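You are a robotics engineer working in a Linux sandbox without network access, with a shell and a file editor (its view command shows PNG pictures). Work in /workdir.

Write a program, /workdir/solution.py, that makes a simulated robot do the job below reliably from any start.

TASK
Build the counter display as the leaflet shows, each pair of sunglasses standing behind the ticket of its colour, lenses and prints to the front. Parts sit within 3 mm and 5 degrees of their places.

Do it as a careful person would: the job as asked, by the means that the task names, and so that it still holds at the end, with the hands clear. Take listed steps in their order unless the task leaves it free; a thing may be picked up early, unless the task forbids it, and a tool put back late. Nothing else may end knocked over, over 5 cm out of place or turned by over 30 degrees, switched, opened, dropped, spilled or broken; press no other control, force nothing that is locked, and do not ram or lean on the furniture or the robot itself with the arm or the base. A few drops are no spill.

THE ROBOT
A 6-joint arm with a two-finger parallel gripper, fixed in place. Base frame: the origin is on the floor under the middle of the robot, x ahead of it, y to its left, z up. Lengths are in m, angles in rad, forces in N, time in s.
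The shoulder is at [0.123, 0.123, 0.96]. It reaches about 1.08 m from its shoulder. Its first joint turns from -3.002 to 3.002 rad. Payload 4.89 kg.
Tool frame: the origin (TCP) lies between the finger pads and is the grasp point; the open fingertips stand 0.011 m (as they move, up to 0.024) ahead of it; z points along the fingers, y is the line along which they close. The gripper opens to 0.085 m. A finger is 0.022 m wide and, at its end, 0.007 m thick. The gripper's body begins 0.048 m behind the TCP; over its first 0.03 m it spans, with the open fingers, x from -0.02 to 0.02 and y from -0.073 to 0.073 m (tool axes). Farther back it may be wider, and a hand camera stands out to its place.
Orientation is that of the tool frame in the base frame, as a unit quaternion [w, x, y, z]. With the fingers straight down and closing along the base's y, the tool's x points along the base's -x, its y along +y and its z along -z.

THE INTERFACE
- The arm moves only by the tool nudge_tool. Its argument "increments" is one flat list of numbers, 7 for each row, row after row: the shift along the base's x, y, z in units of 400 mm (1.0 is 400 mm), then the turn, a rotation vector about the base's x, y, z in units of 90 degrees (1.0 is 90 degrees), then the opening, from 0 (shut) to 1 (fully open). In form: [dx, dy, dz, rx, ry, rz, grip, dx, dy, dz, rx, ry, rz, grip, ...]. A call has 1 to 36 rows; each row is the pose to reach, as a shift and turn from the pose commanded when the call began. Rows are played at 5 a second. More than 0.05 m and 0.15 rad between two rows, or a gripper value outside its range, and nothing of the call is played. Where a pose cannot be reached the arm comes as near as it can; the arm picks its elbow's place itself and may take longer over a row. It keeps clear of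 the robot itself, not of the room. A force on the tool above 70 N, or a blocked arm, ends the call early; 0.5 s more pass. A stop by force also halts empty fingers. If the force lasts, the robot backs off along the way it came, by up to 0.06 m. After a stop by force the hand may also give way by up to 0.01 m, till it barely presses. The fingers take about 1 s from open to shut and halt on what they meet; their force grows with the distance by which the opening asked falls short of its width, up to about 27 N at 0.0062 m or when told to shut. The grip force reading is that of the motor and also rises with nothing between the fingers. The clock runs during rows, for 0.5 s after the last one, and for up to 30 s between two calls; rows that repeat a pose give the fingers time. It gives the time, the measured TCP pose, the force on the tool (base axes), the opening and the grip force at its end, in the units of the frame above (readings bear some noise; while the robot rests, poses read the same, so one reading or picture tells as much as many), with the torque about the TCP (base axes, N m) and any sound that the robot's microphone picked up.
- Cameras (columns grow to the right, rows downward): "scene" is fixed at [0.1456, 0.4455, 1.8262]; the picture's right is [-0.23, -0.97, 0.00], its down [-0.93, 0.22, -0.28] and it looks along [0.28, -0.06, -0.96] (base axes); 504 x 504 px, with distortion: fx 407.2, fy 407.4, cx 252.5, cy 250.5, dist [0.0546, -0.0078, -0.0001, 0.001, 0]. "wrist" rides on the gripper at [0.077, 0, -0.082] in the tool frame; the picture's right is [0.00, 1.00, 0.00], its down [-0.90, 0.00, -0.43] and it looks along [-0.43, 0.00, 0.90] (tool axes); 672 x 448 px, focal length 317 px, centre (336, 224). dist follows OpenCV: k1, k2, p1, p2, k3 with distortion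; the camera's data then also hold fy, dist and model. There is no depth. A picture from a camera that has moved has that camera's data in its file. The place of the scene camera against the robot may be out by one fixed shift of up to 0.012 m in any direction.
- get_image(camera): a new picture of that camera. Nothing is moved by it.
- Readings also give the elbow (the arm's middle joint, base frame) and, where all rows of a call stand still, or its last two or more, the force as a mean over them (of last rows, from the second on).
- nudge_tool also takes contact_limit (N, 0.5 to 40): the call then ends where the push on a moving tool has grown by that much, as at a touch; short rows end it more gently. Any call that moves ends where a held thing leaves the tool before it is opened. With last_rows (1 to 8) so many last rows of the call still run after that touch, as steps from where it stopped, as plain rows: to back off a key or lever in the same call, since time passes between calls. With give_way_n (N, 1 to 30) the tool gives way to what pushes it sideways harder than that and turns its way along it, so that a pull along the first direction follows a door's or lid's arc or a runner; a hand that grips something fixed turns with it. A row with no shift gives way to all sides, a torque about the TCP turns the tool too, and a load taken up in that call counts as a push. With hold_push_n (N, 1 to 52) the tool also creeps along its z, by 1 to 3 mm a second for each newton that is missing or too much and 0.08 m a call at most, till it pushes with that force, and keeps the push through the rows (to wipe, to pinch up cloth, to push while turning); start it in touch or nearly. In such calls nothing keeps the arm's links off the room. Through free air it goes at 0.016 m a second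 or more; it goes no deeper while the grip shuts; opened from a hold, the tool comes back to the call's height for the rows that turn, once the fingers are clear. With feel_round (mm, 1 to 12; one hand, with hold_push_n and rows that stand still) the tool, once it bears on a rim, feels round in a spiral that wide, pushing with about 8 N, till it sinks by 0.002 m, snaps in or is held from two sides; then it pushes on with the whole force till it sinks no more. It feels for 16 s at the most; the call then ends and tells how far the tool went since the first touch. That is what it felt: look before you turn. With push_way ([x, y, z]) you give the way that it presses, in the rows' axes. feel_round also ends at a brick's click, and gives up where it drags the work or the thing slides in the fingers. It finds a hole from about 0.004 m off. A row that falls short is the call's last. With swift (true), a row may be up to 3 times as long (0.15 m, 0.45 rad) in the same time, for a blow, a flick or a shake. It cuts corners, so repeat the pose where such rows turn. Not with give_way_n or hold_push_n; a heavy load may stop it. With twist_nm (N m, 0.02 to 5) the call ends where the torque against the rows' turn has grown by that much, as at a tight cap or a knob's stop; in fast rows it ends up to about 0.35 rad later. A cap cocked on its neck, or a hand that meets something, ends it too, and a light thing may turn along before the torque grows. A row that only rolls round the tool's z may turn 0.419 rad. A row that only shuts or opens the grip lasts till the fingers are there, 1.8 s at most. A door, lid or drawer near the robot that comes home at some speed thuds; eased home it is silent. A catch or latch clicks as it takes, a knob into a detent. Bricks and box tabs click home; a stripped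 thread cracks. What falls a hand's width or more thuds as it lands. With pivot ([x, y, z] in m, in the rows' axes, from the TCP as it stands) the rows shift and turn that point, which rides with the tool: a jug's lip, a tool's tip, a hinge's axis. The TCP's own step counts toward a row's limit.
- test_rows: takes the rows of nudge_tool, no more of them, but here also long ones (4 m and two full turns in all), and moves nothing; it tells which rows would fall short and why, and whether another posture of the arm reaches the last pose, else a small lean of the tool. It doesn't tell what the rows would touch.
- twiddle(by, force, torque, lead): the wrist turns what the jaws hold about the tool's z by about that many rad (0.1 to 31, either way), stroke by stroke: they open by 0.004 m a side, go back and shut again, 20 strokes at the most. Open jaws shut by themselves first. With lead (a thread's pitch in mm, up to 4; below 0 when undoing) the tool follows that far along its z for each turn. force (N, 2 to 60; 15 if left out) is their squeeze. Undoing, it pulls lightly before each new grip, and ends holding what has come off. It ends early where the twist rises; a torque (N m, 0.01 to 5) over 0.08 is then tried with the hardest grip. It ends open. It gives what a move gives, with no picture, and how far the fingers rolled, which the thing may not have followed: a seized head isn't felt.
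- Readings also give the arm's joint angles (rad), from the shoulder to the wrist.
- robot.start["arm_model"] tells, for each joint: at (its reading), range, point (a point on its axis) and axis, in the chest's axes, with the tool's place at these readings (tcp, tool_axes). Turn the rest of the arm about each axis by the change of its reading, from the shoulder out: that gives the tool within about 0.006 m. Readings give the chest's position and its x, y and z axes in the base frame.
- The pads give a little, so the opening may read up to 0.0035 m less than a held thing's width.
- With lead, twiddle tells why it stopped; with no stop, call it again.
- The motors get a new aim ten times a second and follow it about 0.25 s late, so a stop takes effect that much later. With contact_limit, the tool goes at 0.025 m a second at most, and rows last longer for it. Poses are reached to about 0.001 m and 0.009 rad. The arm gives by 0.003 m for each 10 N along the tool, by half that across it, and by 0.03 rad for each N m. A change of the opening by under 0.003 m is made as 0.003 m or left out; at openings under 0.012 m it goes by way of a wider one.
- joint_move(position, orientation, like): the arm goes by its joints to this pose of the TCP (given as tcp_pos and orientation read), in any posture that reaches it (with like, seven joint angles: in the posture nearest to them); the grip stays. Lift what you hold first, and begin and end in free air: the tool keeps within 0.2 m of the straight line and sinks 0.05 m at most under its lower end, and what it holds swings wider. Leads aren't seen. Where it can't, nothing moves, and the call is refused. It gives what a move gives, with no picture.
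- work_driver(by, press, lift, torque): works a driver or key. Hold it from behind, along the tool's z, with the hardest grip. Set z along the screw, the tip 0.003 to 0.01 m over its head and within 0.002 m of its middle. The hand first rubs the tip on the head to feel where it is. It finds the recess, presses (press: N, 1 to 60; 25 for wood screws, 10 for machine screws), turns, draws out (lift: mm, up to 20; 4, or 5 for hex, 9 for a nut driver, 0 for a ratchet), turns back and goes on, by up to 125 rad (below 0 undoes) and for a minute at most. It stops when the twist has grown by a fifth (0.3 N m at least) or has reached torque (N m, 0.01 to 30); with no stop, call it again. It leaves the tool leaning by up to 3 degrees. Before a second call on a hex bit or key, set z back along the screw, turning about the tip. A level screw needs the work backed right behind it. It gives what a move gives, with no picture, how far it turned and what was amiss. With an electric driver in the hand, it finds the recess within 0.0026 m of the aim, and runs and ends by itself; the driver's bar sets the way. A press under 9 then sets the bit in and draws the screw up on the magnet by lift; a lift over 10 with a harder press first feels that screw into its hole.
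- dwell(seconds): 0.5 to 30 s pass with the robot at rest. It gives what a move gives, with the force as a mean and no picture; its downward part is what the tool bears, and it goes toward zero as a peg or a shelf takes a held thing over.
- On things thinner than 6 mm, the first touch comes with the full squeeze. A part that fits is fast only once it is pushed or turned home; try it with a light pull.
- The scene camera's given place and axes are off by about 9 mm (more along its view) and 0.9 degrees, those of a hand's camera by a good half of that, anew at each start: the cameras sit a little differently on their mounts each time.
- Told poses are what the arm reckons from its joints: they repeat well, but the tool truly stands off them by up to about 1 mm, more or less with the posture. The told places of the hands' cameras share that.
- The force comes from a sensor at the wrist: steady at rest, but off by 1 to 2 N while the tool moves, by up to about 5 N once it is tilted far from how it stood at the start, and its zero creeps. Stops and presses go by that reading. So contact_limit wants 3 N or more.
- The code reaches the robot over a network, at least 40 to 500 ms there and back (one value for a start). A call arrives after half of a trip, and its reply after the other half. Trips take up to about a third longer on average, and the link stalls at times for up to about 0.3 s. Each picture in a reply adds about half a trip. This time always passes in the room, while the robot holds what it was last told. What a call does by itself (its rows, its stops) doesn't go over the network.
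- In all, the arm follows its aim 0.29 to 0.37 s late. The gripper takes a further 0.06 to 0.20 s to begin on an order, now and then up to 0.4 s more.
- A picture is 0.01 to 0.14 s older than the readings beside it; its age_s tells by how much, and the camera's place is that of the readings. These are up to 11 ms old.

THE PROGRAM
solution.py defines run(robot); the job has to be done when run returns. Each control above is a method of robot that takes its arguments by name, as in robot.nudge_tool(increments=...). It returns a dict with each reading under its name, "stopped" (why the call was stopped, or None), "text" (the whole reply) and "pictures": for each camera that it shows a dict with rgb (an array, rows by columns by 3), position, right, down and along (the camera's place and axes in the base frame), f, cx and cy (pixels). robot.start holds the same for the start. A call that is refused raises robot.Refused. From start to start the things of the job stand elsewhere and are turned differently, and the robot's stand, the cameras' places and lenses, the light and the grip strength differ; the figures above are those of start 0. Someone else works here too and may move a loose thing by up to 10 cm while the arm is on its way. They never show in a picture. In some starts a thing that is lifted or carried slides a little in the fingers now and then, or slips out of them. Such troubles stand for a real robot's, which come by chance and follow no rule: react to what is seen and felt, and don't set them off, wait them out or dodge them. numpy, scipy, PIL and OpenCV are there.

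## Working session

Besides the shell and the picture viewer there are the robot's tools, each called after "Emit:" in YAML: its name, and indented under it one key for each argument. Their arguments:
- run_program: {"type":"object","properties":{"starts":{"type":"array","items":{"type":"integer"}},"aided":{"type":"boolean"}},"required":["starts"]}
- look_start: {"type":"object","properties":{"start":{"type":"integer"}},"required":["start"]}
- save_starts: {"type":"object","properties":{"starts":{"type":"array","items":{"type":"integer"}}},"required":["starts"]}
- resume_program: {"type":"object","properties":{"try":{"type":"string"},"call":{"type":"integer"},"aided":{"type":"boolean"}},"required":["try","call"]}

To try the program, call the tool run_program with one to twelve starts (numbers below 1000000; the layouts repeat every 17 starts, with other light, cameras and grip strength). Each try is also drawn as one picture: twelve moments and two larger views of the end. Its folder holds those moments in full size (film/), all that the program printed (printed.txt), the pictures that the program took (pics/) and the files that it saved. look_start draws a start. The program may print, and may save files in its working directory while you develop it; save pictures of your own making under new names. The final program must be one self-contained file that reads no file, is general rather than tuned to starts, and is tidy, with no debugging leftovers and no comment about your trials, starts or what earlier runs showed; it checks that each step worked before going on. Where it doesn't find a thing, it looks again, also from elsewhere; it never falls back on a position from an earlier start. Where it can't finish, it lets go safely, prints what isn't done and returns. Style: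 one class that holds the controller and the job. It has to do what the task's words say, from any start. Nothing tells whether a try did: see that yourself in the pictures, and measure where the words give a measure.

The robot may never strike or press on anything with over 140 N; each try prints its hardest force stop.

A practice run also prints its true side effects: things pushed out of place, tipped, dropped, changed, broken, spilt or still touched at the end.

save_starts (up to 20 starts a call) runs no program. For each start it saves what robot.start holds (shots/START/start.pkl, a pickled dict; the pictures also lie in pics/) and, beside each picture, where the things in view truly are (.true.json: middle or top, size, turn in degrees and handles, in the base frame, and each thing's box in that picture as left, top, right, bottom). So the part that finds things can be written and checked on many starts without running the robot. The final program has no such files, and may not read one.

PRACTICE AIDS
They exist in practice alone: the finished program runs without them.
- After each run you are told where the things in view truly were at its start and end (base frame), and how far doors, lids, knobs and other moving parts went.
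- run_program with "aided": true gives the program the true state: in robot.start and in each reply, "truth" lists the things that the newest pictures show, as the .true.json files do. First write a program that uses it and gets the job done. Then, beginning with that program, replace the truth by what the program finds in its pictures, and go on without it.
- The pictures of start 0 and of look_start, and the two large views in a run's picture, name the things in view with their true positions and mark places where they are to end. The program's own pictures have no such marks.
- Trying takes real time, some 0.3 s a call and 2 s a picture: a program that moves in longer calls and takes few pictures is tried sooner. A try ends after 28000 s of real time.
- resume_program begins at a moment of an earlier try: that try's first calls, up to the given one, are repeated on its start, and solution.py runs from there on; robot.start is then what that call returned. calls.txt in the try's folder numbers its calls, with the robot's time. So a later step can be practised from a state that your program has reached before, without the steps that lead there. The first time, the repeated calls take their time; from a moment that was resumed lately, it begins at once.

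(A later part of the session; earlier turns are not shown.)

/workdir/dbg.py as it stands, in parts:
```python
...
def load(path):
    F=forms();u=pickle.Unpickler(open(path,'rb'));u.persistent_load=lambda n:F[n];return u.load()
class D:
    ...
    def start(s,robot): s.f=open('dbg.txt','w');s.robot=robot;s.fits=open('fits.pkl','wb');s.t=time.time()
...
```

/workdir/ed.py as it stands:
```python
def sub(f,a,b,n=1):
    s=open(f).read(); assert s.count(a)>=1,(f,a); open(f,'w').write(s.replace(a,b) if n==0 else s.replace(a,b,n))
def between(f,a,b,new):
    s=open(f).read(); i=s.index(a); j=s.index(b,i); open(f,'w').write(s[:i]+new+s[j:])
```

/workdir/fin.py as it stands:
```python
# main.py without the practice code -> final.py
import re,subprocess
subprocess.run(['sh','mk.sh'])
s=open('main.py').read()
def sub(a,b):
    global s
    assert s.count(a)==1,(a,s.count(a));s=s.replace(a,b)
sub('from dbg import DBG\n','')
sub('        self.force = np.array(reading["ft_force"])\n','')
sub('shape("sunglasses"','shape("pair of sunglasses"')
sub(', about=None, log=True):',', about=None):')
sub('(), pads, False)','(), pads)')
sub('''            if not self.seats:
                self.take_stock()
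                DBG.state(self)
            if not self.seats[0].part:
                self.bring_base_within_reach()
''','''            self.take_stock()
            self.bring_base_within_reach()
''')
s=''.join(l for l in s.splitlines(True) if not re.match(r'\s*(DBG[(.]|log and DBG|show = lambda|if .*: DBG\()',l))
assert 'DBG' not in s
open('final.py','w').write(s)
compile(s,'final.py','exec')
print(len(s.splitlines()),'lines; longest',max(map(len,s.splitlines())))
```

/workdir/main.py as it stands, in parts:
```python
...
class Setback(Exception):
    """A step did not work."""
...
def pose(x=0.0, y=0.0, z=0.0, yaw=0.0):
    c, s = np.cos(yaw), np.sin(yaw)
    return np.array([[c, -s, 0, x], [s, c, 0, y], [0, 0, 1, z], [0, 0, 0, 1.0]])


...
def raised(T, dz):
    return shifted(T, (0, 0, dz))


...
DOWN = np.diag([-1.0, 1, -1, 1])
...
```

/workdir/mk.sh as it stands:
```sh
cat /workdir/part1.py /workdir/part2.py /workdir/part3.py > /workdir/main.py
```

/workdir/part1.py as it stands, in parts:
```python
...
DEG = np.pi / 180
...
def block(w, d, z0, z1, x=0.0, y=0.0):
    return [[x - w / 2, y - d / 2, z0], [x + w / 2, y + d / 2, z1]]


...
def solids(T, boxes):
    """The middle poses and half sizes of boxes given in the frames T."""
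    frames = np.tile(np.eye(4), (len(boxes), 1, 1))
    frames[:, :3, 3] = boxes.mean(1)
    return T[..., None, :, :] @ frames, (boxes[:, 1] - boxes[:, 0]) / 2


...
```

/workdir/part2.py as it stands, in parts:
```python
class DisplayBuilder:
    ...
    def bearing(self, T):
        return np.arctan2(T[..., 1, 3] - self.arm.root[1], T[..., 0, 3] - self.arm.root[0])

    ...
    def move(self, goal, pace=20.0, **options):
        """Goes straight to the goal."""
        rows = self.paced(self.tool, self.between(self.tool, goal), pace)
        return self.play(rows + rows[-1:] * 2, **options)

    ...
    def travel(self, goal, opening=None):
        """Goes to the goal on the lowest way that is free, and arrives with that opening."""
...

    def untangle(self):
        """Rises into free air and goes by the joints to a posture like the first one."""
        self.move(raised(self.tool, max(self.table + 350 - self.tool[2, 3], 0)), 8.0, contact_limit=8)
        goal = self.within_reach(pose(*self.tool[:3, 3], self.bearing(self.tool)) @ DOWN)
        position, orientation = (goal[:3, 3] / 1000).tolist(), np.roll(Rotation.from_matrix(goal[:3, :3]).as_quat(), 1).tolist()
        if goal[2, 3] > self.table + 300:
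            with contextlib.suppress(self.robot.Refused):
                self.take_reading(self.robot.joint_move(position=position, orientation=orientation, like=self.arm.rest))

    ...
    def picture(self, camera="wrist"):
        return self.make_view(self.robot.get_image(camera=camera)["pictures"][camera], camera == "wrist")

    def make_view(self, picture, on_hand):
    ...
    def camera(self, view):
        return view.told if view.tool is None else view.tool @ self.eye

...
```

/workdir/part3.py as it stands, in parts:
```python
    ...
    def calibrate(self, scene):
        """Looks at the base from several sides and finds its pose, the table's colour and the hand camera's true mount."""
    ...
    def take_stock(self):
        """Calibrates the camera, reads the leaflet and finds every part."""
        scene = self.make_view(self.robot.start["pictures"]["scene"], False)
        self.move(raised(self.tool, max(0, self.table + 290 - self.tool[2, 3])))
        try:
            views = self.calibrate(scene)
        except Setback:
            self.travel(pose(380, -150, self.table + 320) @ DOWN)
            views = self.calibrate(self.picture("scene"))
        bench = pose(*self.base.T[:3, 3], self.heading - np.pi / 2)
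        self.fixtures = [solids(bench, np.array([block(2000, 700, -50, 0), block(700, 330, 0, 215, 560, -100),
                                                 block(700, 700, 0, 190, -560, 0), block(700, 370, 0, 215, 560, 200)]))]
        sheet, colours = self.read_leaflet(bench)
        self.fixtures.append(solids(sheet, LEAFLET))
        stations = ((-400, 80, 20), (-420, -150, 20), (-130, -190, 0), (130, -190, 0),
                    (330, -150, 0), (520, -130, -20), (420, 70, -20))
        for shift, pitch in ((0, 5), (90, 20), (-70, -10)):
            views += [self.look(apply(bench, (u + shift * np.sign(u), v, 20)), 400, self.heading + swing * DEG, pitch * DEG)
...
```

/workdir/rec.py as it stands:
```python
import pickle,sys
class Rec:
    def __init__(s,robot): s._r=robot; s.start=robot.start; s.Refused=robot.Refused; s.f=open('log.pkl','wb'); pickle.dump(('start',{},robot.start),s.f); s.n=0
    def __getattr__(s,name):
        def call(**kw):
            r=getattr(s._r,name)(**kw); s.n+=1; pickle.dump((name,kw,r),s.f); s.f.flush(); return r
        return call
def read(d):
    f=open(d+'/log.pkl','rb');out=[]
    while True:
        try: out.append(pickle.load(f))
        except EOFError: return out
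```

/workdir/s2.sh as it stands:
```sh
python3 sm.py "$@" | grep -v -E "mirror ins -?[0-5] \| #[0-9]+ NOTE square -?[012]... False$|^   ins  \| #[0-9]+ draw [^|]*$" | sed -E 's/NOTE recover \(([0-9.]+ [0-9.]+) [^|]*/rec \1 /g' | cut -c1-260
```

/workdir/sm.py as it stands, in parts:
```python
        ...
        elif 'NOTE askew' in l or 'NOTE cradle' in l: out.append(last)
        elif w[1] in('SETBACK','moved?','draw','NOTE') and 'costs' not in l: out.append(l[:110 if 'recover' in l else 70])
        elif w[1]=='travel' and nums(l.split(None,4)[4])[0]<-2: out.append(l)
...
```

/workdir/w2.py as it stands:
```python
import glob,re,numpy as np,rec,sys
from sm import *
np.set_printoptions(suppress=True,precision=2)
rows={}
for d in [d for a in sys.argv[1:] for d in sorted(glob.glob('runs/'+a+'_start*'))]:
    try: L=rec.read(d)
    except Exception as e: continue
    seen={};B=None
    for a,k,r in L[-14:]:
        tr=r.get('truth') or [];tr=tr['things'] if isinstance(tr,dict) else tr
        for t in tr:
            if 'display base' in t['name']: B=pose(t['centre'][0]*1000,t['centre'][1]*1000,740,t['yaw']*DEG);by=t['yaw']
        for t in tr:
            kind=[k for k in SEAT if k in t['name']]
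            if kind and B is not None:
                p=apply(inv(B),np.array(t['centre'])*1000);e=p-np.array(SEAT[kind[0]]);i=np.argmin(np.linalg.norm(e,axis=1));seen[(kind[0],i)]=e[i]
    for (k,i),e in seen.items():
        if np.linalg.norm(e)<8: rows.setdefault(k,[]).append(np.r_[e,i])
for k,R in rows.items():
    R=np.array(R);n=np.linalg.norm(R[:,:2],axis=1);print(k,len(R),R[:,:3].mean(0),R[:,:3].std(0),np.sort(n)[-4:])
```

View /workdir/v/a.png

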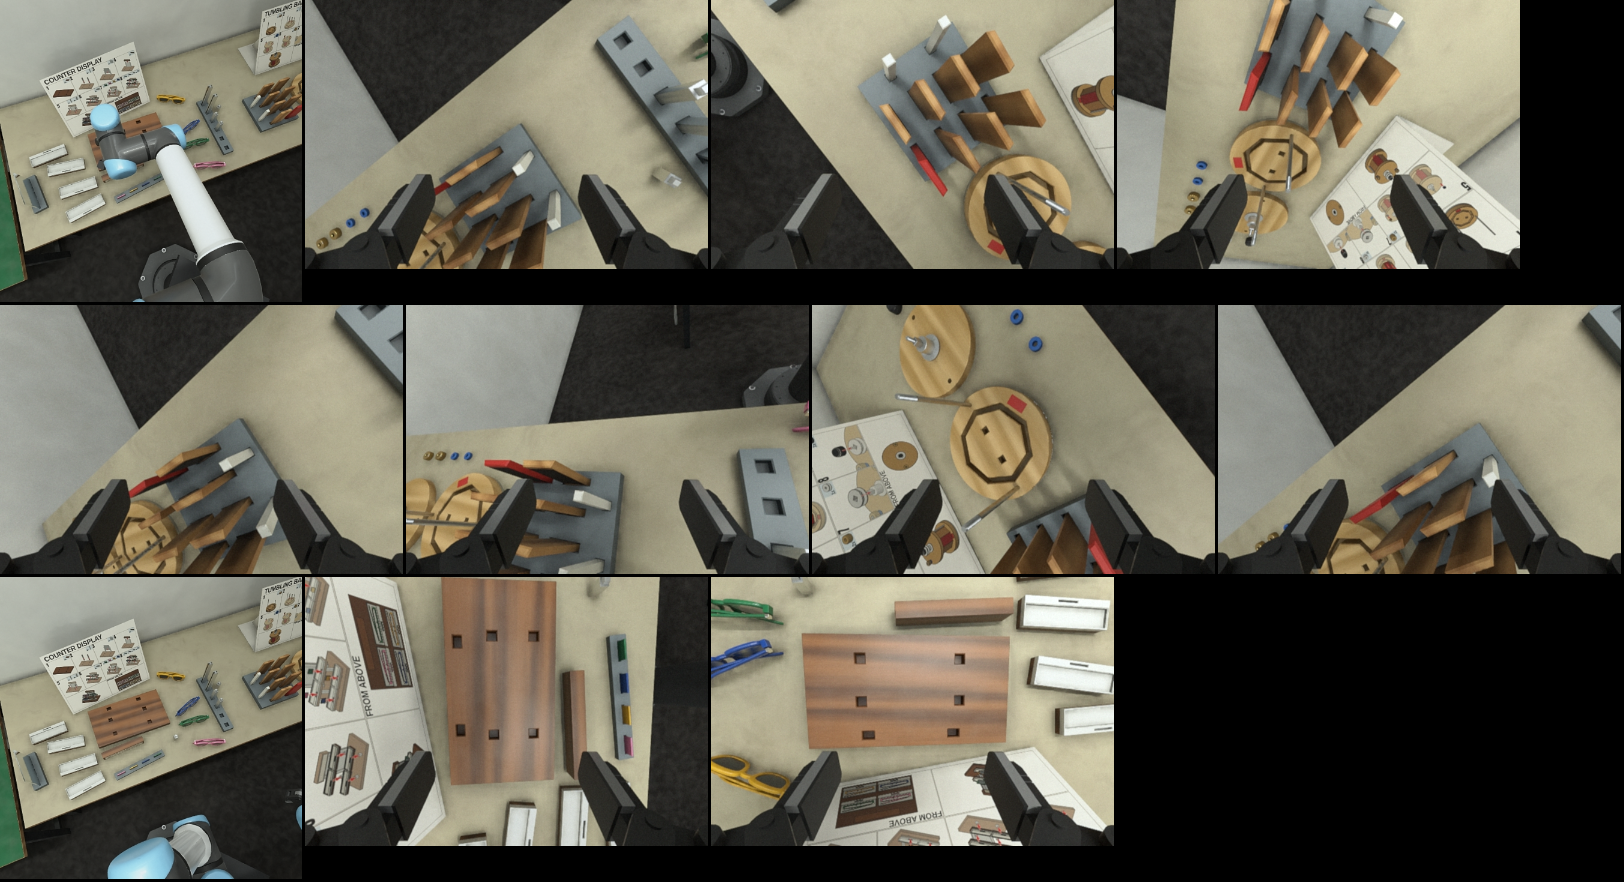

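```bash
cd /workdir && sed -n 1,34p part2.py && cat > e13.py <<'E'
from ed import *
sub('part3.py','''        scene = self.make_view(self.robot.start["pictures"]["scene"], False)
        self.move(raised(self.tool, max(0, self.table + 290 - self.tool[2, 3])))
        try:
            views = self.calibrate(scene)
        except Setback:
            self.travel(pose(380, -150, self.table + 320) @ DOWN)
            views = self.calibrate(self.picture("scene"))
''','''        self.move(raised(self.tool, max(0, self.table + 320 - self.tool[2, 3])))
        for aside in ((380, -150), (300, -330)):
            with contextlib.suppress(Setback):
                self.travel(pose(*aside, self.table + 320) @ DOWN)
                views = self.calibrate(self.picture("scene"))
                break
        else:
            raise Setback("the base was not found")
''')
E
python3 e13.py; sh mk.sh; python3 - <<'E'
import rec,glob,numpy as np,pickle
S={}
for d in sorted(glob.glob('/workdir/runs/0[3-6]*_start*/log.pkl')):
    try: s=pickle.load(open(d,'rb'))[2]
    except Exception: continue
    if s['time_s']==0: S[int(d.split('start')[1].split('/')[0])]=(s['tcp_pos'],s['orientation'])
P=np.array([v[0] for v in S.values()]);print(len(P),P.min(0),P.max(0))
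for k in sorted(S)[-20:]: print(k,k%17,S[k])
E
```

```text
class DisplayBuilder:
    """The arm's controller, its eyes and the job."""

    def __init__(self, robot):
        self.robot = robot
        self.eye = MOUNT.copy()
        self.table = TABLE_GUESS
        self.things, self.fixtures, self.seats = [], [], []
        self.base = self.held = self.grip = None
        self.opening = 85.0
        self.take_reading(robot.start)
        self.measure_arm(robot.start)

    # ------------------------------------------------------------ the arm

    def take_reading(self, reading):
        self.reading = reading
        self.tool = np.eye(4)
        self.tool[:3, :3] = Rotation.from_quat(np.roll(reading["orientation"], -1)).as_matrix()
        self.tool[:3, 3] = np.array(reading["tcp_pos"]) * 1000
        self.gap = reading["finger_gap"] * 1000
        self.force = np.array(reading["ft_force"])

    def measure_arm(self, start):
        model = start["arm_model"]
        p = np.array(model["point"] + [model["tcp"]]) * 1000
        side = np.array(model["axis"][1])
        flat = p - np.outer(p @ side, side)
        self.arm = Record(root=p[0] + np.array(start["chest position"]) * 1000, offset=(p[6] - p[0]) @ side,
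                          upper=np.linalg.norm(flat[3] - flat[1]), fore=np.linalg.norm(flat[4] - flat[3]),
                          wrist=np.linalg.norm(np.cross(p[7] - p[5], model["axis"][6])),
                          hand=(p[7] - p[5]) @ model["axis"][6], roll=model["range"][6][1] - 0.12,
                          fold=np.add(model["range"][4], (0.1, -0.1)) - np.pi / 2, rest=list(model["at"]))

70 [ 0.075  -0.4643  0.9816] [0.6325 0.6005 1.0908]
127 8 ([0.1498, 0.5183, 1.0447], [0.0, 0.0, 1.0, 0.0])
128 9 ([0.3172, 0.4307, 1.0389], [0.0, -0.001, 1.0, 0.0])
129 10 ([0.6209, -0.0444, 1.038], [0.0, 0.0, 1.0, 0.0])
130 11 ([0.4162, 0.4765, 1.0579], [0.0, 0.0, 1.0, 0.001])
131 12 ([0.6325, 0.0687, 0.985], [0.001, 0.0, 1.0, 0.0])
132 13 ([0.3374, 0.3106, 1.0301], [0.0, 0.0, 1.0, -0.001])
133 14 ([0.3875, 0.488, 0.982], [0.0, -0.001, 1.0, 0.0])
134 15 ([0.516, 0.0564, 1.0733], [0.0, 0.0, 1.0, 0.0])
135 16 ([0.2562, 0.492, 1.0863], [0.0, 0.0, 1.0, 0.0])
136 0 ([0.3444, 0.3882, 1.0651], [0.0, 0.0, 1.0, 0.0])
137 1 ([0.526, 0.306, 1.058], [0.002, 0.0, 1.0, 0.0])
138 2 ([0.2525, 0.4809, 1.0103], [0.0, -0.001, 1.0, 0.0])
139 3 ([0.1415, 0.5492, 0.9977], [-0.001, 0.0, 1.0, 0.0])
140 4 ([0.4867, 0.3437, 1.0878], [0.0, 0.001, 1.0, 0.0])
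141 5 ([0.3716, 0.2362, 1.0766], [0.0, 0.0, 1.0, 0.0])
142 6 ([0.5829, -0.0142, 1.0393], [0.0, 0.0, 1.0, 0.0])
143 7 ([0.4534, 0.279, 1.0323], [0.0, 0.0, 1.0, 0.0])
144 8 ([0.6134, -0.0774, 1.0403], [-0.001, 0.0, 1.0, 0.0])
145 9 ([0.5616, -0.0281, 0.99], [0.0, -0.001, 1.0, 0.0])
146 10 ([0.3841, 0.3005, 1.0179], [-0.001, 0.0, 1.0, 0.0])
```

```bash
cd /workdir && grep -n "^def obstacles" -A8 part1.py; sed -n 35,37p part2.py; cat > e13.py <<'E'
from ed import *
sub('part3.py','''        self.move(raised(self.tool, max(0, self.table + 320 - self.tool[2, 3])))
        for aside in ((380, -150), (300, -330)):
            with contextlib.suppress(Setback):
                self.travel(pose(*aside, self.table + 320) @ DOWN)
''','''        for bearing in (-30, -70):
            with contextlib.suppress(Setback):
                self.swing_aside(bearing * DEG)
''')
sub('part2.py','''    def untangle(self):''','''    def swing_aside(self, bearing):
        """Draws the arm in, high over the table, and swings it to that bearing, where it hides nothing from the scene camera."""
        for yaw in np.linspace(self.bearing(self.tool), bearing, 4):
            self.travel(pose(*self.arm.root[:2], self.table + 320, yaw) @ pose(450) @ DOWN)

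    def untangle(self):''')
sub('part2.py','''        self.things, self.fixtures, self.seats = [], [], []
''','''        self.things, self.seats = [], []
        self.fixtures = [solids(pose(z=self.table), np.array([block(3000, 3000, -50, 0)]))]
''')
E
python3 e13.py; sh mk.sh; python3 fin.py; python3 lint.py
```

```text
281:def obstacles(things, fixtures=()):
282-    """The boxes of things and fixtures, all in one list."""
283-    return [np.concatenate(part) for part in zip(*(solids(t.T, t.form.boxes) for t in things), *fixtures)]
284-
285-
286-def gaps(A, a, B, b):
287-    """The least distance, or a little less, from each of the boxes (A, a) to any of the boxes (B, b)."""
288-    A, a = A[..., None, :3, :].astype(np.float32), a[..., None, :].astype(np.float32)
289-    B, b = B[:, :3].astype(np.float32), b.astype(np.float32)
    def bearing(self, T):
        return np.arctan2(T[..., 1, 3] - self.arm.root[1], T[..., 0, 3] - self.arm.root[0])

2061 lines; longest 132
never called run
never called __init__
fields never read {'eps', 'maxiter'} set()
```

Emit:
run_program:
  starts: [147,148,149,150,151,152,153,154,158,162]
  aided: true

```text
start 147: the program ran to its end; ended at 1252 s after 570 calls; force stops 0; side effects: none; picture: runs/061_start147/film.png
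truly, at the start (base frame, m): display base middle [0.532, 0.659, 0.751], turned 140.0 degrees; short post middle [0.841, 0.193, 0.763], turned -2.0 degrees; display cradle middle [0.223, 0.644, 0.751], turned -58.0 degrees; blue ticket middle [0.39, 0.454, 0.757], turned -47.0 degrees; blue sunglasses middle [0.738, 0.391, 0.764], turned -48.0 degrees; short post middle [0.883, 0.527, 0.763], turned 107.0 degrees; display cradle middle [0.238, 0.761, 0.751], turned -45.0 degrees; yellow ticket middle [0.349, 0.498, 0.757], turned -47.0 degrees; yellow sunglasses middle [0.766, 0.468, 0.764], turned 120.0 degrees; tall post middle [0.765, 0.236, 0.794], turned -43.0 degrees; display cradle middle [0.299, 0.823, 0.751], turned -45.0 degrees; pink ticket middle [0.308, 0.542, 0.757], turned -47.0 degrees; pink sunglasses middle [0.58, 0.319, 0.764], turned 127.0 degrees; tall post middle [0.8, 0.273, 0.794], turned -43.0 degrees; display cradle middle [0.389, 0.918, 0.751], turned 117.0 degrees; green ticket middle [0.431, 0.41, 0.757], turned -47.0 degrees
truly, at the end (base frame, m): display base middle [0.532, 0.659, 0.751], turned 140.0 degrees; display cradle middle [0.508, 0.761, 0.793], turned 140.0 degrees; blue ticket middle [0.65, 0.666, 0.809], turned 140.0 degrees; blue sunglasses middle [0.633, 0.645, 0.822], turned 138.0 degrees; display cradle middle [0.59, 0.596, 0.843], turned 140.0 degrees; yellow ticket middle [0.52, 0.776, 0.809], turned 140.0 degrees; yellow sunglasses middle [0.504, 0.757, 0.822], turned 138.0 degrees; tall post middle [0.586, 0.592, 0.794], turned 49.0 degrees; display cradle middle [0.461, 0.706, 0.843], turned 140.0 degrees; pink ticket middle [0.603, 0.61, 0.859], turned 140.0 degrees; pink sunglasses middle [0.585, 0.592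, 0.872], turned 140.0 degrees; display cradle middle [0.637, 0.651, 0.793], turned 139.0 degrees; green ticket middle [0.474, 0.721, 0.859], turned 140.0 degrees; green sunglasses middle [0.457, 0.702, 0.872], turned 140.0 degrees; grooved upright middle [0.541, 0.554, 0.829], turned 140.0 degrees; grooved upright middle [0.427, 0.651, 0.829], turned -40.0 degrees
Not done: step 2, mirror: the mirror does not sit right.

start 148: the program ran to its end; ended at 1673 s after 724 calls; force stops 0; side effects: none; picture: runs/061_start148/film.png
truly, at the start (base frame, m): display base middle [0.437, 0.607, 0.751], turned -47.0 degrees; short post middle [0.763, 0.182, 0.763], turned -108.0 degrees; display cradle middle [0.051, 0.692, 0.751], turned -52.0 degrees; blue ticket middle [0.278, 0.445, 0.757], turned -43.0 degrees; blue sunglasses middle [0.597, 0.369, 0.764], turned -22.0 degrees; short post middle [0.444, 0.393, 0.763], turned -118.0 degrees; display cradle middle [0.129, 0.742, 0.751], turned -49.0 degrees; yellow ticket middle [0.234, 0.486, 0.757], turned -43.0 degrees; yellow sunglasses middle [0.704, 0.435, 0.764], turned -23.0 degrees; tall post middle [0.665, 0.219, 0.794], turned -46.0 degrees; display cradle middle [0.193, 0.787, 0.751], turned -45.0 degrees; pink ticket middle [0.19, 0.527, 0.757], turned -43.0 degrees; pink sunglasses middle [0.399, 0.307, 0.764], turned 93.0 degrees; tall post middle [0.701, 0.254, 0.794], turned -46.0 degrees; display cradle middle [0.276, 0.844, 0.751], turned 115.0 degrees; green ticket middle [0.322, 0.405, 0.757], turned -43.0 degrees
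truly, at the end (base frame, m): display base middle [0.437, 0.607, 0.751], turned -47.0 degrees; display cradle middle [0.503, 0.552, 0.843], turned -47.0 degrees; blue ticket middle [0.319, 0.615, 0.809], turned -47.0 degrees; blue sunglasses middle [0.338, 0.632, 0.822], turned -48.0 degrees; display cradle middle [0.45, 0.503, 0.793], turned -47.0 degrees; yellow ticket middle [0.435, 0.489, 0.809], turned -47.0 degrees; yellow sunglasses middle [0.453, 0.506, 0.822], turned -47.0 degrees; tall post middle [0.391, 0.68, 0.794], turned -47.0 degrees; display cradle middle [0.386, 0.676, 0.843], turned -47.0 degrees; pink ticket middle [0.372, 0.663, 0.859], turned -47.0 degrees; pink sunglasses middle [0.39, 0.68, 0.872], turned -48.0 degrees; tall post middle [0.507, 0.556, 0.794], turned 43.0 degrees; display cradle middle [0.334, 0.628, 0.793], turned -47.0 degrees; green ticket middle [0.496, 0.546, 0.774], turned -37.0 degrees; green sunglasses middle [0.506, 0.556, 0.872], turned -47.0 degrees; grooved upright middle [0.44, 0.713, 0.829], turned 133.0 degrees
Not done: step 7, green ticket: the ticket left the fingers.

start 149: the program ran to its end; ended at 1197 s after 556 calls; force stops 0; side effects: none; picture: runs/061_start149/film.png
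truly, at the start (base frame, m): display base middle [0.477, 0.572, 0.751], turned -48.0 degrees; short post middle [0.739, 0.068, 0.763], turned 55.0 degrees; display cradle middle [0.083, 0.643, 0.751], turned 117.0 degrees; blue ticket middle [0.298, 0.389, 0.757], turned -42.0 degrees; blue sunglasses middle [0.621, 0.315, 0.764], turned -43.0 degrees; short post middle [0.564, 0.157, 0.763], turned -75.0 degrees; display cradle middle [0.167, 0.69, 0.751], turned -45.0 degrees; yellow ticket middle [0.254, 0.429, 0.757], turned -42.0 degrees; yellow sunglasses middle [0.672, 0.397, 0.764], turned -85.0 degrees; tall post middle [0.742, 0.208, 0.794], turned -37.0 degrees; display cradle middle [0.232, 0.772, 0.751], turned -28.0 degrees; pink ticket middle [0.209, 0.469, 0.757], turned -42.0 degrees; pink sunglasses middle [0.511, 0.242, 0.764], turned -13.0 degrees; tall post middle [0.772, 0.248, 0.794], turned -37.0 degrees; display cradle middle [0.395, 0.892, 0.751], turned 12.0 degrees; green ticket middle [0.343, 0.348, 0.757], turned -42.0 degrees
truly, at the end (base frame, m): display base middle [0.477, 0.572, 0.751], turned -48.0 degrees; display cradle middle [0.375, 0.594, 0.793], turned -48.0 degrees; blue ticket middle [0.36, 0.581, 0.809], turned -47.0 degrees; blue sunglasses middle [0.379, 0.598, 0.822], turned -48.0 degrees; display cradle middle [0.49, 0.468, 0.793], turned -48.0 degrees; yellow ticket middle [0.475, 0.454, 0.809], turned -48.0 degrees; yellow sunglasses middle [0.494, 0.472, 0.822], turned -48.0 degrees; tall post middle [0.432, 0.645, 0.794], turned -48.0 degrees; display cradle middle [0.542, 0.516, 0.843], turned -48.0 degrees; pink ticket middle [0.414, 0.628, 0.859], turned -47.0 degrees; pink sunglasses middle [0.432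, 0.645, 0.872], turned -48.0 degrees; tall post middle [0.546, 0.52, 0.794], turned -138.0 degrees; display cradle middle [0.428, 0.642, 0.843], turned -48.0 degrees; green ticket middle [0.528, 0.503, 0.859], turned -48.0 degrees; green sunglasses middle [0.547, 0.519, 0.872], turned -48.0 degrees; grooved upright middle [0.481, 0.678, 0.829], turned 132.0 degrees

start 150: the program ran to its end; ended at 1449 s after 680 calls; force stops 0; side effects: none; picture: runs/061_start150/film.png
truly, at the start (base frame, m): display base middle [0.531, 0.53, 0.751], turned -46.0 degrees; short post middle [0.527, 0.288, 0.763], turned -130.0 degrees; display cradle middle [0.173, 0.561, 0.751], turned -37.0 degrees; blue ticket middle [0.371, 0.369, 0.757], turned -38.0 degrees; blue sunglasses middle [0.696, 0.298, 0.764], turned -26.0 degrees; short post middle [0.868, 0.197, 0.763], turned -109.0 degrees; display cradle middle [0.237, 0.634, 0.751], turned -47.0 degrees; yellow ticket middle [0.324, 0.407, 0.757], turned -38.0 degrees; yellow sunglasses middle [0.822, 0.434, 0.764], turned -73.0 degrees; tall post middle [0.754, 0.165, 0.794], turned -44.0 degrees; display cradle middle [0.297, 0.731, 0.751], turned -53.0 degrees; pink ticket middle [0.277, 0.444, 0.757], turned -38.0 degrees; pink sunglasses middle [0.569, 0.142, 0.764], turned -63.0 degrees; tall post middle [0.789, 0.201, 0.794], turned -44.0 degrees; display cradle middle [0.312, 0.832, 0.751], turned 138.0 degrees; green ticket middle [0.418, 0.332, 0.757], turned -38.0 degrees
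truly, at the end (base frame, m): display base middle [0.531, 0.53, 0.751], turned -46.0 degrees; display cradle middle [0.546, 0.427, 0.793], turned -45.0 degrees; blue ticket middle [0.414, 0.534, 0.809], turned -46.0 degrees; blue sunglasses middle [0.433, 0.552, 0.822], turned -47.0 degrees; display cradle middle [0.428, 0.547, 0.793], turned -46.0 degrees; yellow ticket middle [0.532, 0.413, 0.809], turned -45.0 degrees; yellow sunglasses middle [0.551, 0.432, 0.822], turned -47.0 degrees; tall post middle [0.483, 0.602, 0.794], turned -46.0 degrees; display cradle middle [0.597, 0.477, 0.843], turned -46.0 degrees; pink ticket middle [0.465, 0.584, 0.859], turned -46.0 degrees; pink sunglasses middle [0.483, 0.602, 0.872], turned -47.0 degrees; tall post middle [0.602, 0.481, 0.794], turned 44.0 degrees; display cradle middle [0.479, 0.598, 0.843], turned -46.0 degrees; green ticket middle [0.583, 0.463, 0.859], turned -45.0 degrees; green sunglasses middle [0.602, 0.48, 0.872], turned -46.0 degrees; grooved upright middle [0.532, 0.635, 0.829], turned 134.0 degrees

start 151: the program ran to its end; ended at 1422 s after 568 calls; force stops 0; side effects: none; picture: runs/061_start151/film.png
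truly, at the start (base frame, m): display base middle [0.45, 0.611, 0.751], turned -46.0 degrees; short post middle [0.822, 0.219, 0.763], turned -115.0 degrees; display cradle middle [0.081, 0.673, 0.751], turned -43.0 degrees; blue ticket middle [0.3, 0.418, 0.757], turned -48.0 degrees; blue sunglasses middle [0.577, 0.363, 0.764], turned -41.0 degrees; short post middle [0.483, 0.387, 0.763], turned -14.0 degrees; display cradle middle [0.128, 0.738, 0.751], turned -44.0 degrees; yellow ticket middle [0.26, 0.463, 0.757], turned -48.0 degrees; yellow sunglasses middle [0.676, 0.391, 0.764], turned -53.0 degrees; tall post middle [0.687, 0.229, 0.794], turned -47.0 degrees; display cradle middle [0.203, 0.784, 0.751], turned -52.0 degrees; pink ticket middle [0.22, 0.508, 0.757], turned -48.0 degrees; pink sunglasses middle [0.528, 0.238, 0.764], turned -37.0 degrees; tall post middle [0.723, 0.263, 0.794], turned -47.0 degrees; display cradle middle [0.322, 0.974, 0.751], turned -133.0 degrees; green ticket middle [0.34, 0.374, 0.757], turned -48.0 degrees
truly, at the end (base frame, m): display base middle [0.45, 0.611, 0.751], turned -46.0 degrees; display cradle middle [0.347, 0.63, 0.793], turned -46.0 degrees; blue ticket middle [0.333, 0.616, 0.809], turned -45.0 degrees; blue sunglasses middle [0.351, 0.634, 0.822], turned -47.0 degrees; display cradle middle [0.465, 0.508, 0.793], turned -46.0 degrees; yellow ticket middle [0.451, 0.494, 0.809], turned -46.0 degrees; yellow sunglasses middle [0.47, 0.512, 0.822], turned -48.0 degrees; tall post middle [0.403, 0.683, 0.794], turned -46.0 degrees; display cradle middle [0.399, 0.679, 0.843], turned -46.0 degrees; pink ticket middle [0.385, 0.666, 0.859], turned -46.0 degrees; pink sunglasses middle [0.403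, 0.684, 0.872], turned -48.0 degrees; tall post middle [0.521, 0.561, 0.794], turned 44.0 degrees; display cradle middle [0.517, 0.558, 0.843], turned -46.0 degrees; green ticket middle [0.503, 0.544, 0.859], turned -46.0 degrees; green sunglasses middle [0.522, 0.562, 0.872], turned -46.0 degrees; grooved upright middle [0.452, 0.717, 0.829], turned 134.0 degrees

start 152: the program ran to its end; ended at 1386 s after 569 calls; force stops 0; side effects: none; picture: runs/061_start152/film.png
truly, at the start (base frame, m): display base middle [0.599, 0.517, 0.751], turned -43.0 degrees; short post middle [0.571, 0.264, 0.763], turned 147.0 degrees; display cradle middle [0.177, 0.605, 0.751], turned -56.0 degrees; blue ticket middle [0.446, 0.334, 0.757], turned -42.0 degrees; blue sunglasses middle [0.782, 0.287, 0.764], turned -32.0 degrees; short post middle [0.96, 0.367, 0.763], turned 149.0 degrees; display cradle middle [0.284, 0.625, 0.751], turned -39.0 degrees; yellow ticket middle [0.401, 0.374, 0.757], turned -42.0 degrees; yellow sunglasses middle [0.879, 0.436, 0.764], turned -51.0 degrees; tall post middle [0.894, 0.21, 0.794], turned -42.0 degrees; display cradle middle [0.341, 0.713, 0.751], turned -37.0 degrees; pink ticket middle [0.357, 0.414, 0.757], turned -42.0 degrees; pink sunglasses middle [0.614, 0.149, 0.764], turned -52.0 degrees; tall post middle [0.927, 0.247, 0.794], turned -42.0 degrees; display cradle middle [0.458, 0.778, 0.751], turned 124.0 degrees; green ticket middle [0.491, 0.294, 0.757], turned -42.0 degrees
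truly, at the end (base frame, m): display base middle [0.599, 0.517, 0.751], turned -43.0 degrees; display cradle middle [0.668, 0.466, 0.843], turned -43.0 degrees; blue ticket middle [0.481, 0.516, 0.809], turned -43.0 degrees; blue sunglasses middle [0.499, 0.535, 0.822], turned -44.0 degrees; display cradle middle [0.619, 0.414, 0.793], turned -43.0 degrees; yellow ticket middle [0.605, 0.4, 0.809], turned -43.0 degrees; yellow sunglasses middle [0.622, 0.42, 0.822], turned -44.0 degrees; tall post middle [0.548, 0.587, 0.794], turned -43.0 degrees; display cradle middle [0.544, 0.583, 0.843], turned -44.0 degrees; pink ticket middle [0.53, 0.569, 0.859], turned -44.0 degrees; pink sunglasses middle [0.548, 0.587, 0.872], turned -45.0 degrees; tall post middle [0.672, 0.47, 0.794], turned 47.0 degrees; display cradle middle [0.495, 0.53, 0.793], turned -43.0 degrees; green ticket middle [0.655, 0.451, 0.859], turned -43.0 degrees; green sunglasses middle [0.672, 0.47, 0.872], turned -43.0 degrees; grooved upright middle [0.595, 0.622, 0.829], turned -43.0 degrees

start 153: the program ran to its end; ended at 1265 s after 583 calls; force stops 0; side effects: none; picture: runs/061_start153/film.png
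truly, at the start (base frame, m): display base middle [0.502, 0.636, 0.751], turned -45.0 degrees; short post middle [0.904, 0.445, 0.763], turned 64.0 degrees; display cradle middle [0.144, 0.652, 0.751], turned 128.0 degrees; blue ticket middle [0.368, 0.41, 0.757], turned -52.0 degrees; blue sunglasses middle [0.699, 0.359, 0.764], turned -47.0 degrees; short post middle [0.495, 0.35, 0.763], turned 111.0 degrees; display cradle middle [0.191, 0.722, 0.751], turned -44.0 degrees; yellow ticket middle [0.331, 0.457, 0.757], turned -52.0 degrees; yellow sunglasses middle [0.725, 0.448, 0.764], turned -24.0 degrees; tall post middle [0.77, 0.206, 0.794], turned -39.0 degrees; display cradle middle [0.264, 0.787, 0.751], turned -45.0 degrees; pink ticket middle [0.294, 0.504, 0.757], turned -52.0 degrees; pink sunglasses middle [0.594, 0.216, 0.764], turned 106.0 degrees; tall post middle [0.802, 0.245, 0.794], turned -39.0 degrees; display cradle middle [0.376, 0.881, 0.751], turned 63.0 degrees; green ticket middle [0.405, 0.363, 0.757], turned -52.0 degrees
truly, at the end (base frame, m): display base middle [0.502, 0.636, 0.751], turned -45.0 degrees; display cradle middle [0.517, 0.532, 0.793], turned -46.0 degrees; blue ticket middle [0.385, 0.639, 0.809], turned -46.0 degrees; blue sunglasses middle [0.402, 0.658, 0.822], turned -47.0 degrees; display cradle middle [0.569, 0.582, 0.843], turned -46.0 degrees; yellow ticket middle [0.503, 0.518, 0.809], turned -45.0 degrees; yellow sunglasses middle [0.521, 0.536, 0.822], turned -47.0 degrees; tall post middle [0.454, 0.707, 0.794], turned -46.0 degrees; display cradle middle [0.399, 0.653, 0.793], turned -46.0 degrees; pink ticket middle [0.436, 0.69, 0.859], turned -45.0 degrees; pink sunglasses middle [0.455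, 0.706, 0.872], turned -47.0 degrees; tall post middle [0.573, 0.587, 0.794], turned 44.0 degrees; display cradle middle [0.451, 0.704, 0.843], turned -45.0 degrees; green ticket middle [0.556, 0.569, 0.859], turned -45.0 degrees; green sunglasses middle [0.573, 0.587, 0.872], turned -45.0 degrees; grooved upright middle [0.502, 0.741, 0.829], turned 135.0 degrees

start 154: the program ran to its end; ended at 1199 s after 581 calls; force stops 0; side effects: none; picture: runs/061_start154/film.png
truly, at the start (base frame, m): display base middle [0.66, 0.542, 0.751], turned -48.0 degrees; short post middle [0.916, 0.01, 0.763], turned -103.0 degrees; display cradle middle [0.293, 0.584, 0.751], turned 142.0 degrees; blue ticket middle [0.557, 0.323, 0.757], turned -38.0 degrees; blue sunglasses middle [0.861, 0.281, 0.764], turned -44.0 degrees; short post middle [0.83, 0.162, 0.763], turned -104.0 degrees; display cradle middle [0.348, 0.692, 0.751], turned -41.0 degrees; yellow ticket middle [0.51, 0.36, 0.757], turned -38.0 degrees; yellow sunglasses middle [0.944, 0.339, 0.764], turned -15.0 degrees; tall post middle [0.897, 0.12, 0.794], turned -42.0 degrees; display cradle middle [0.462, 0.748, 0.751], turned -55.0 degrees; pink ticket middle [0.463, 0.397, 0.757], turned -38.0 degrees; pink sunglasses middle [0.677, 0.16, 0.764], turned -47.0 degrees; tall post middle [0.93, 0.158, 0.794], turned -42.0 degrees; display cradle middle [0.477, 0.929, 0.751], turned -32.0 degrees; green ticket middle [0.604, 0.286, 0.757], turned -38.0 degrees
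truly, at the end (base frame, m): display base middle [0.64, 0.523, 0.751], turned -48.0 degrees; display cradle middle [0.651, 0.419, 0.793], turned -48.0 degrees; blue ticket middle [0.522, 0.532, 0.809], turned -48.0 degrees; blue sunglasses middle [0.54, 0.549, 0.822], turned -49.0 degrees; display cradle middle [0.59, 0.593, 0.843], turned -48.0 degrees; yellow ticket middle [0.636, 0.406, 0.809], turned -48.0 degrees; yellow sunglasses middle [0.655, 0.423, 0.822], turned -49.0 degrees; tall post middle [0.595, 0.597, 0.794], turned -48.0 degrees; display cradle middle [0.537, 0.545, 0.793], turned -48.0 degrees; pink ticket middle [0.576, 0.58, 0.859], turned -48.0 degrees; pink sunglasses middle [0.594, 0.597, 0.872], turned -49.0 degrees; tall post middle [0.709, 0.471, 0.794], turned 42.0 degrees; display cradle middle [0.705, 0.467, 0.843], turned -48.0 degrees; green ticket middle [0.69, 0.454, 0.859], turned -48.0 degrees; green sunglasses middle [0.709, 0.471, 0.872], turned -48.0 degrees; grooved upright middle [0.645, 0.628, 0.829], turned -48.0 degrees

start 158: the program ran to its end; ended at 1297 s after 654 calls; force stops 0; side effects: none; picture: runs/061_start158/film.png
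truly, at the start (base frame, m): display base middle [0.797, 0.038, 0.751], turned -90.0 degrees; short post middle [0.679, -0.248, 0.763], turned -113.0 degrees; display cradle middle [0.572, 0.382, 0.751], turned 93.0 degrees; blue ticket middle [0.558, 0.064, 0.757], turned -84.0 degrees; blue sunglasses middle [0.746, -0.235, 0.764], turned -90.0 degrees; short post middle [0.841, -0.206, 0.763], turned 98.0 degrees; display cradle middle [0.674, 0.336, 0.751], turned -90.0 degrees; yellow ticket middle [0.551, 0.124, 0.757], turned -84.0 degrees; yellow sunglasses middle [0.926, -0.234, 0.764], turned -123.0 degrees; tall post middle [0.706, -0.405, 0.794], turned -83.0 degrees; display cradle middle [0.766, 0.375, 0.751], turned -83.0 degrees; pink ticket middle [0.545, 0.183, 0.757], turned -84.0 degrees; pink sunglasses middle [0.579, -0.161, 0.764], turned -90.0 degrees; tall post middle [0.756, -0.399, 0.794], turned -83.0 degrees; display cradle middle [0.926, 0.374, 0.751], turned -167.0 degrees; green ticket middle [0.564, 0.004, 0.757], turned -84.0 degrees
truly, at the end (base frame, m): display base middle [0.797, 0.038, 0.751], turned -90.0 degrees; display cradle middle [0.735, -0.047, 0.793], turned -90.0 degrees; blue ticket middle [0.716, 0.123, 0.809], turned -90.0 degrees; blue sunglasses middle [0.742, 0.123, 0.822], turned -92.0 degrees; display cradle middle [0.808, 0.122, 0.843], turned -90.0 degrees; yellow ticket middle [0.715, -0.047, 0.809], turned -90.0 degrees; yellow sunglasses middle [0.741, -0.047, 0.822], turned -91.0 degrees; tall post middle [0.814, 0.122, 0.794], turned -90.0 degrees; display cradle middle [0.736, 0.123, 0.793], turned -90.0 degrees; pink ticket middle [0.789, 0.122, 0.859], turned -90.0 degrees; pink sunglasses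 middle [0.815, 0.12, 0.872], turned -91.0 degrees; tall post middle [0.812, -0.047, 0.794], turned 0.0 degrees; display cradle middle [0.807, -0.048, 0.843], turned -90.0 degrees; green ticket middle [0.787, -0.047, 0.859], turned -90.0 degrees; green sunglasses middle [0.813, -0.048, 0.872], turned -90.0 degrees; grooved upright middle [0.872, 0.112, 0.829], turned 90.0 degrees

start 162: the program ran to its end; ended at 1536 s after 619 calls; force stops 0; side effects: none; picture: runs/061_start162/film.png
truly, at the start (base frame, m): display base middle [0.552, 0.587, 0.751], turned -48.0 degrees; short post middle [0.942, 0.313, 0.763], turned -117.0 degrees; display cradle middle [0.202, 0.607, 0.751], turned 132.0 degrees; blue ticket middle [0.392, 0.375, 0.757], turned -45.0 degrees; blue sunglasses middle [0.688, 0.342, 0.764], turned -58.0 degrees; short post middle [0.994, 0.278, 0.763], turned -79.0 degrees; display cradle middle [0.233, 0.697, 0.751], turned -40.0 degrees; yellow ticket middle [0.349, 0.417, 0.757], turned -45.0 degrees; yellow sunglasses middle [0.806, 0.418, 0.764], turned -73.0 degrees; tall post middle [0.781, 0.18, 0.794], turned -45.0 degrees; display cradle middle [0.306, 0.742, 0.751], turned -48.0 degrees; pink ticket middle [0.307, 0.459, 0.757], turned -45.0 degrees; pink sunglasses middle [0.589, 0.217, 0.764], turned 159.0 degrees; tall post middle [0.817, 0.216, 0.794], turned -45.0 degrees; display cradle middle [0.384, 0.823, 0.751], turned 100.0 degrees; green ticket middle [0.435, 0.333, 0.757], turned -45.0 degrees
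truly, at the end (base frame, m): display base middle [0.552, 0.587, 0.751], turned -48.0 degrees; display cradle middle [0.503, 0.657, 0.843], turned -48.0 degrees; blue ticket middle [0.434, 0.596, 0.809], turned -48.0 degrees; blue sunglasses middle [0.454, 0.614, 0.822], turned -49.0 degrees; display cradle middle [0.449, 0.609, 0.793], turned -48.0 degrees; yellow ticket middle [0.547, 0.469, 0.809], turned -49.0 degrees; yellow sunglasses middle [0.567, 0.487, 0.822], turned -48.0 degrees; tall post middle [0.508, 0.66, 0.794], turned -48.0 degrees; display cradle middle [0.616, 0.53, 0.843], turned -48.0 degrees; pink ticket middle [0.488, 0.644, 0.859], turned -49.0 degrees; pink sunglasses middle [0.508, 0.659, 0.872], turned -49.0 degrees; tall post middle [0.621, 0.534, 0.794], turned 42.0 degrees; display cradle middle [0.562, 0.482, 0.793], turned -49.0 degrees; green ticket middle [0.601, 0.517, 0.859], turned -49.0 degrees; green sunglasses middle [0.619, 0.533, 0.872], turned -48.0 degrees; grooved upright middle [0.558, 0.692, 0.829], turned 132.0 degrees
```

```bash
cd /workdir; sed -i "s/'costs' not in l:/'costs' not in l and 'inward' not in l:/" sm.py; sh s2.sh 061 | head -70; python3 w2.py 061
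```

```text
== 061_start147 Not done: step 2, mirror: the mirror does not sit right.
  #217 short post ins 0 | #239 travel 250 240 -4.49 [19.5 20.3]
  #537 sunglasses green ins 2 | #570 NOTE final mirror None [0.00 74.0]
  truth n=15 bad=0 
== 061_start148 Not done: step 7, green ticket: the ticket left the fingers.
  #416 ticket green ins 7 | #445 placed ticket 293 (0.00 0.00 [-0.81 -0.34 1.43] [-0.48 -0.06 1.76]) (0.00 0.00 [-3.77 -10.5 -9.85] [-17.1 -1.43 -21.2]) | #445 SETBACK the ticket does not sit right
  #445 ticket green ins  | #452 rec 0.75 0.44 | #458 rec 0.74 0.41 | #460 NOTE stand up 57.5 [-1.00 0.00 0.00] [354.3 -213.7] [[0.56 0.00 0 | #
  #545 ticket green ins  | #552 rec 0.81 0.66 | #558 rec 0.93 0.68 | #562 NOTE stand up 17.6 [-1.00 0.00 0.00] [285.8 -210.2] [[0.56 0.83 0 | #
  #653 sunglasses green ins  | #661 SETBACK the sunglasses was not found
  #661 sunglasses green ins  | #668 rec 0.53 0.46 | #674 rec 0.54 0.45 | #674 NOTE stand up 14.0 [-0.00 -0.00 1.00] [-275.5 -276.2] [[0.00 -1.0 | #
  #688 sunglasses green ins 2 | #695 rec 0.75 0.54 
  truth n=15 bad=1 green ticket [ -0.  11. -85.] yaw10 tilt19
== 061_start149 
  truth n=15 bad=0 
== 061_start150 
  #119 header ins  | #132 SETBACK the header left the fingers
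  #132 header ins -1 | #139 NOTE ends header 8.00 0.59 0.29 | #139 NOTE ends header 6.00 0.56 0.28 | #139 rec 0.86 0.52 
  #186 tall post ins -0 | #196 slid x0.1 z15.0 r-0 g0.97
  #232 short post ins  | #243 SETBACK the short post left the fingers
  #243 short post ins  | #250 rec 0.81 0.58 | #250 NOTE stand up 18.6 [-1.00 -0.00 0.00] [196.3 -208.8] [[1.00 0.00 
  #284 short post ins 0 | #291 rec 0.76 0.60 
  #413 ticket blue ins  | #426 SETBACK the ticket left the fingers
  #426 ticket blue ins 6 | #433 rec 0.84 0.49 
  #552 sunglasses blue ins 2 | #578 placed sunglasses 1120 (0.81 0.49 [-2.15 1.24 -0.13] [-0.90 -0.39 -1.97]) (0.83 0.50 [-2.10 1.24 -0.03] [-0.90 -0.08 -1.94]) | #578 SETBACK the sunglasses does not sit right
  truth n=15 bad=0 
== 061_start151 
  #288 cradle ins  | #297 SETBACK the fingers did not get hold of the cradle
  #297 cradle ins  | #299 moved? cradle None 0.00 668 0.54 92.9 | #301 SETBACK the cradle is no longer where it was
  truth n=15 bad=0 
== 061_start152 
  #64 upright ins 0 | #66 NOTE ends post rack 4.00 0.55 0.05
  #303 cradle ins  | #307 SETBACK the cradle is no longer where it was
  #307 cradle ins -0 | #309 moved? cradle None 0.10 670 0.62 93.4
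  #521 sunglasses green ins 2 | #551 draw [2.40 2.55 0.00] 5.00 | #557 draw [2.40 2.55 0.00] 5.00
  truth n=15 bad=0 
== 061_start153 
  #59 upright ins 1 | #61 NOTE ends post rack 14.0 0.47 0.12
  #539 sunglasses green ins 2 | #568 NOTE final ticket blue [-85.0 -81.5] | #568 draw [2.49 2.46 0.00] 5.00
  truth n=15 bad=0 
== 061_start154 
  #153 tall post ins -0 | #155 NOTE ends post rack 4.00 0.53 0.17
  #266 cradle ins  | #270 SETBACK the cradle is no longer where it was
  #270 cradle ins 0 | #272 moved? cradle None 0.12 833 0.82 66.0
  #316 cradle ins -0 | #318 draw [-56.5 -92.0 -0.01] 30.0
  #427 ticket green ins 7 | #463 draw [2.60 2.34 0.00] 10.00
  truth n=15 bad=0 
== 061_start158 
  #88 mirror ins 150 150 151 0 | #102 NOTE square 0.07 False | #119 NOTE square 0.29 True | #126 NOTE square -0.22 False | #130 NOTE end -0.40 0.06 | #149 NOTE square -0.40 True | #156 NOTE square -0.12 False | #160 NOTE end -1.20 0.17 | #179 NOTE square 0.87 
  #207 header ins  | #213 SETBACK the header is no longer where it was
  #213 header ins -0 | #215 moved? header None 0.17 358 0.87 30.6
  truth n=15 bad=1 pink sunglasses [3. 2. 0.] yaw-1 tilt0
== 061_start162 
  #37 upright ins  | #46 SETBACK the upright left the fingers
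  #46 upright ins 0 | #53 rec 0.85 0.69 
  #157 tall post ins  | #168 SETBACK the tall post left the fingers
  #168 tall post ins -0 | #175 rec 0.92 0.68 
  #320 cradle ins 0 | #334 slid x-0.4 z0.6 r4 g0.88
  #557 sunglasses green ins 1 | #589 NOTE final sunglasses yellow [85.0 -56.3]
  truth n=15 bad=0 
short post 20 [0.09 0.08 0.  ] [0.44 0.64 0.  ] [1.   1.07 1.21 1.78]
cradle 40 [-0.    0.45  0.  ] [0.54 0.73 0.  ] [1.41 1.42 2.19 2.29]
ticket 39 [-0.13  0.24  0.  ] [0.63 0.69 0.  ] [1.5  1.66 1.72 1.8 ]
sunglasses 30 [-0.06  0.43  0.3 ] [1.09 0.98 0.  ] [2.26 2.28 2.39 3.61]
tall post 20 [0.27 0.08 0.  ] [0.45 0.55 0.  ] [1.   1.12 1.32 1.41]
```

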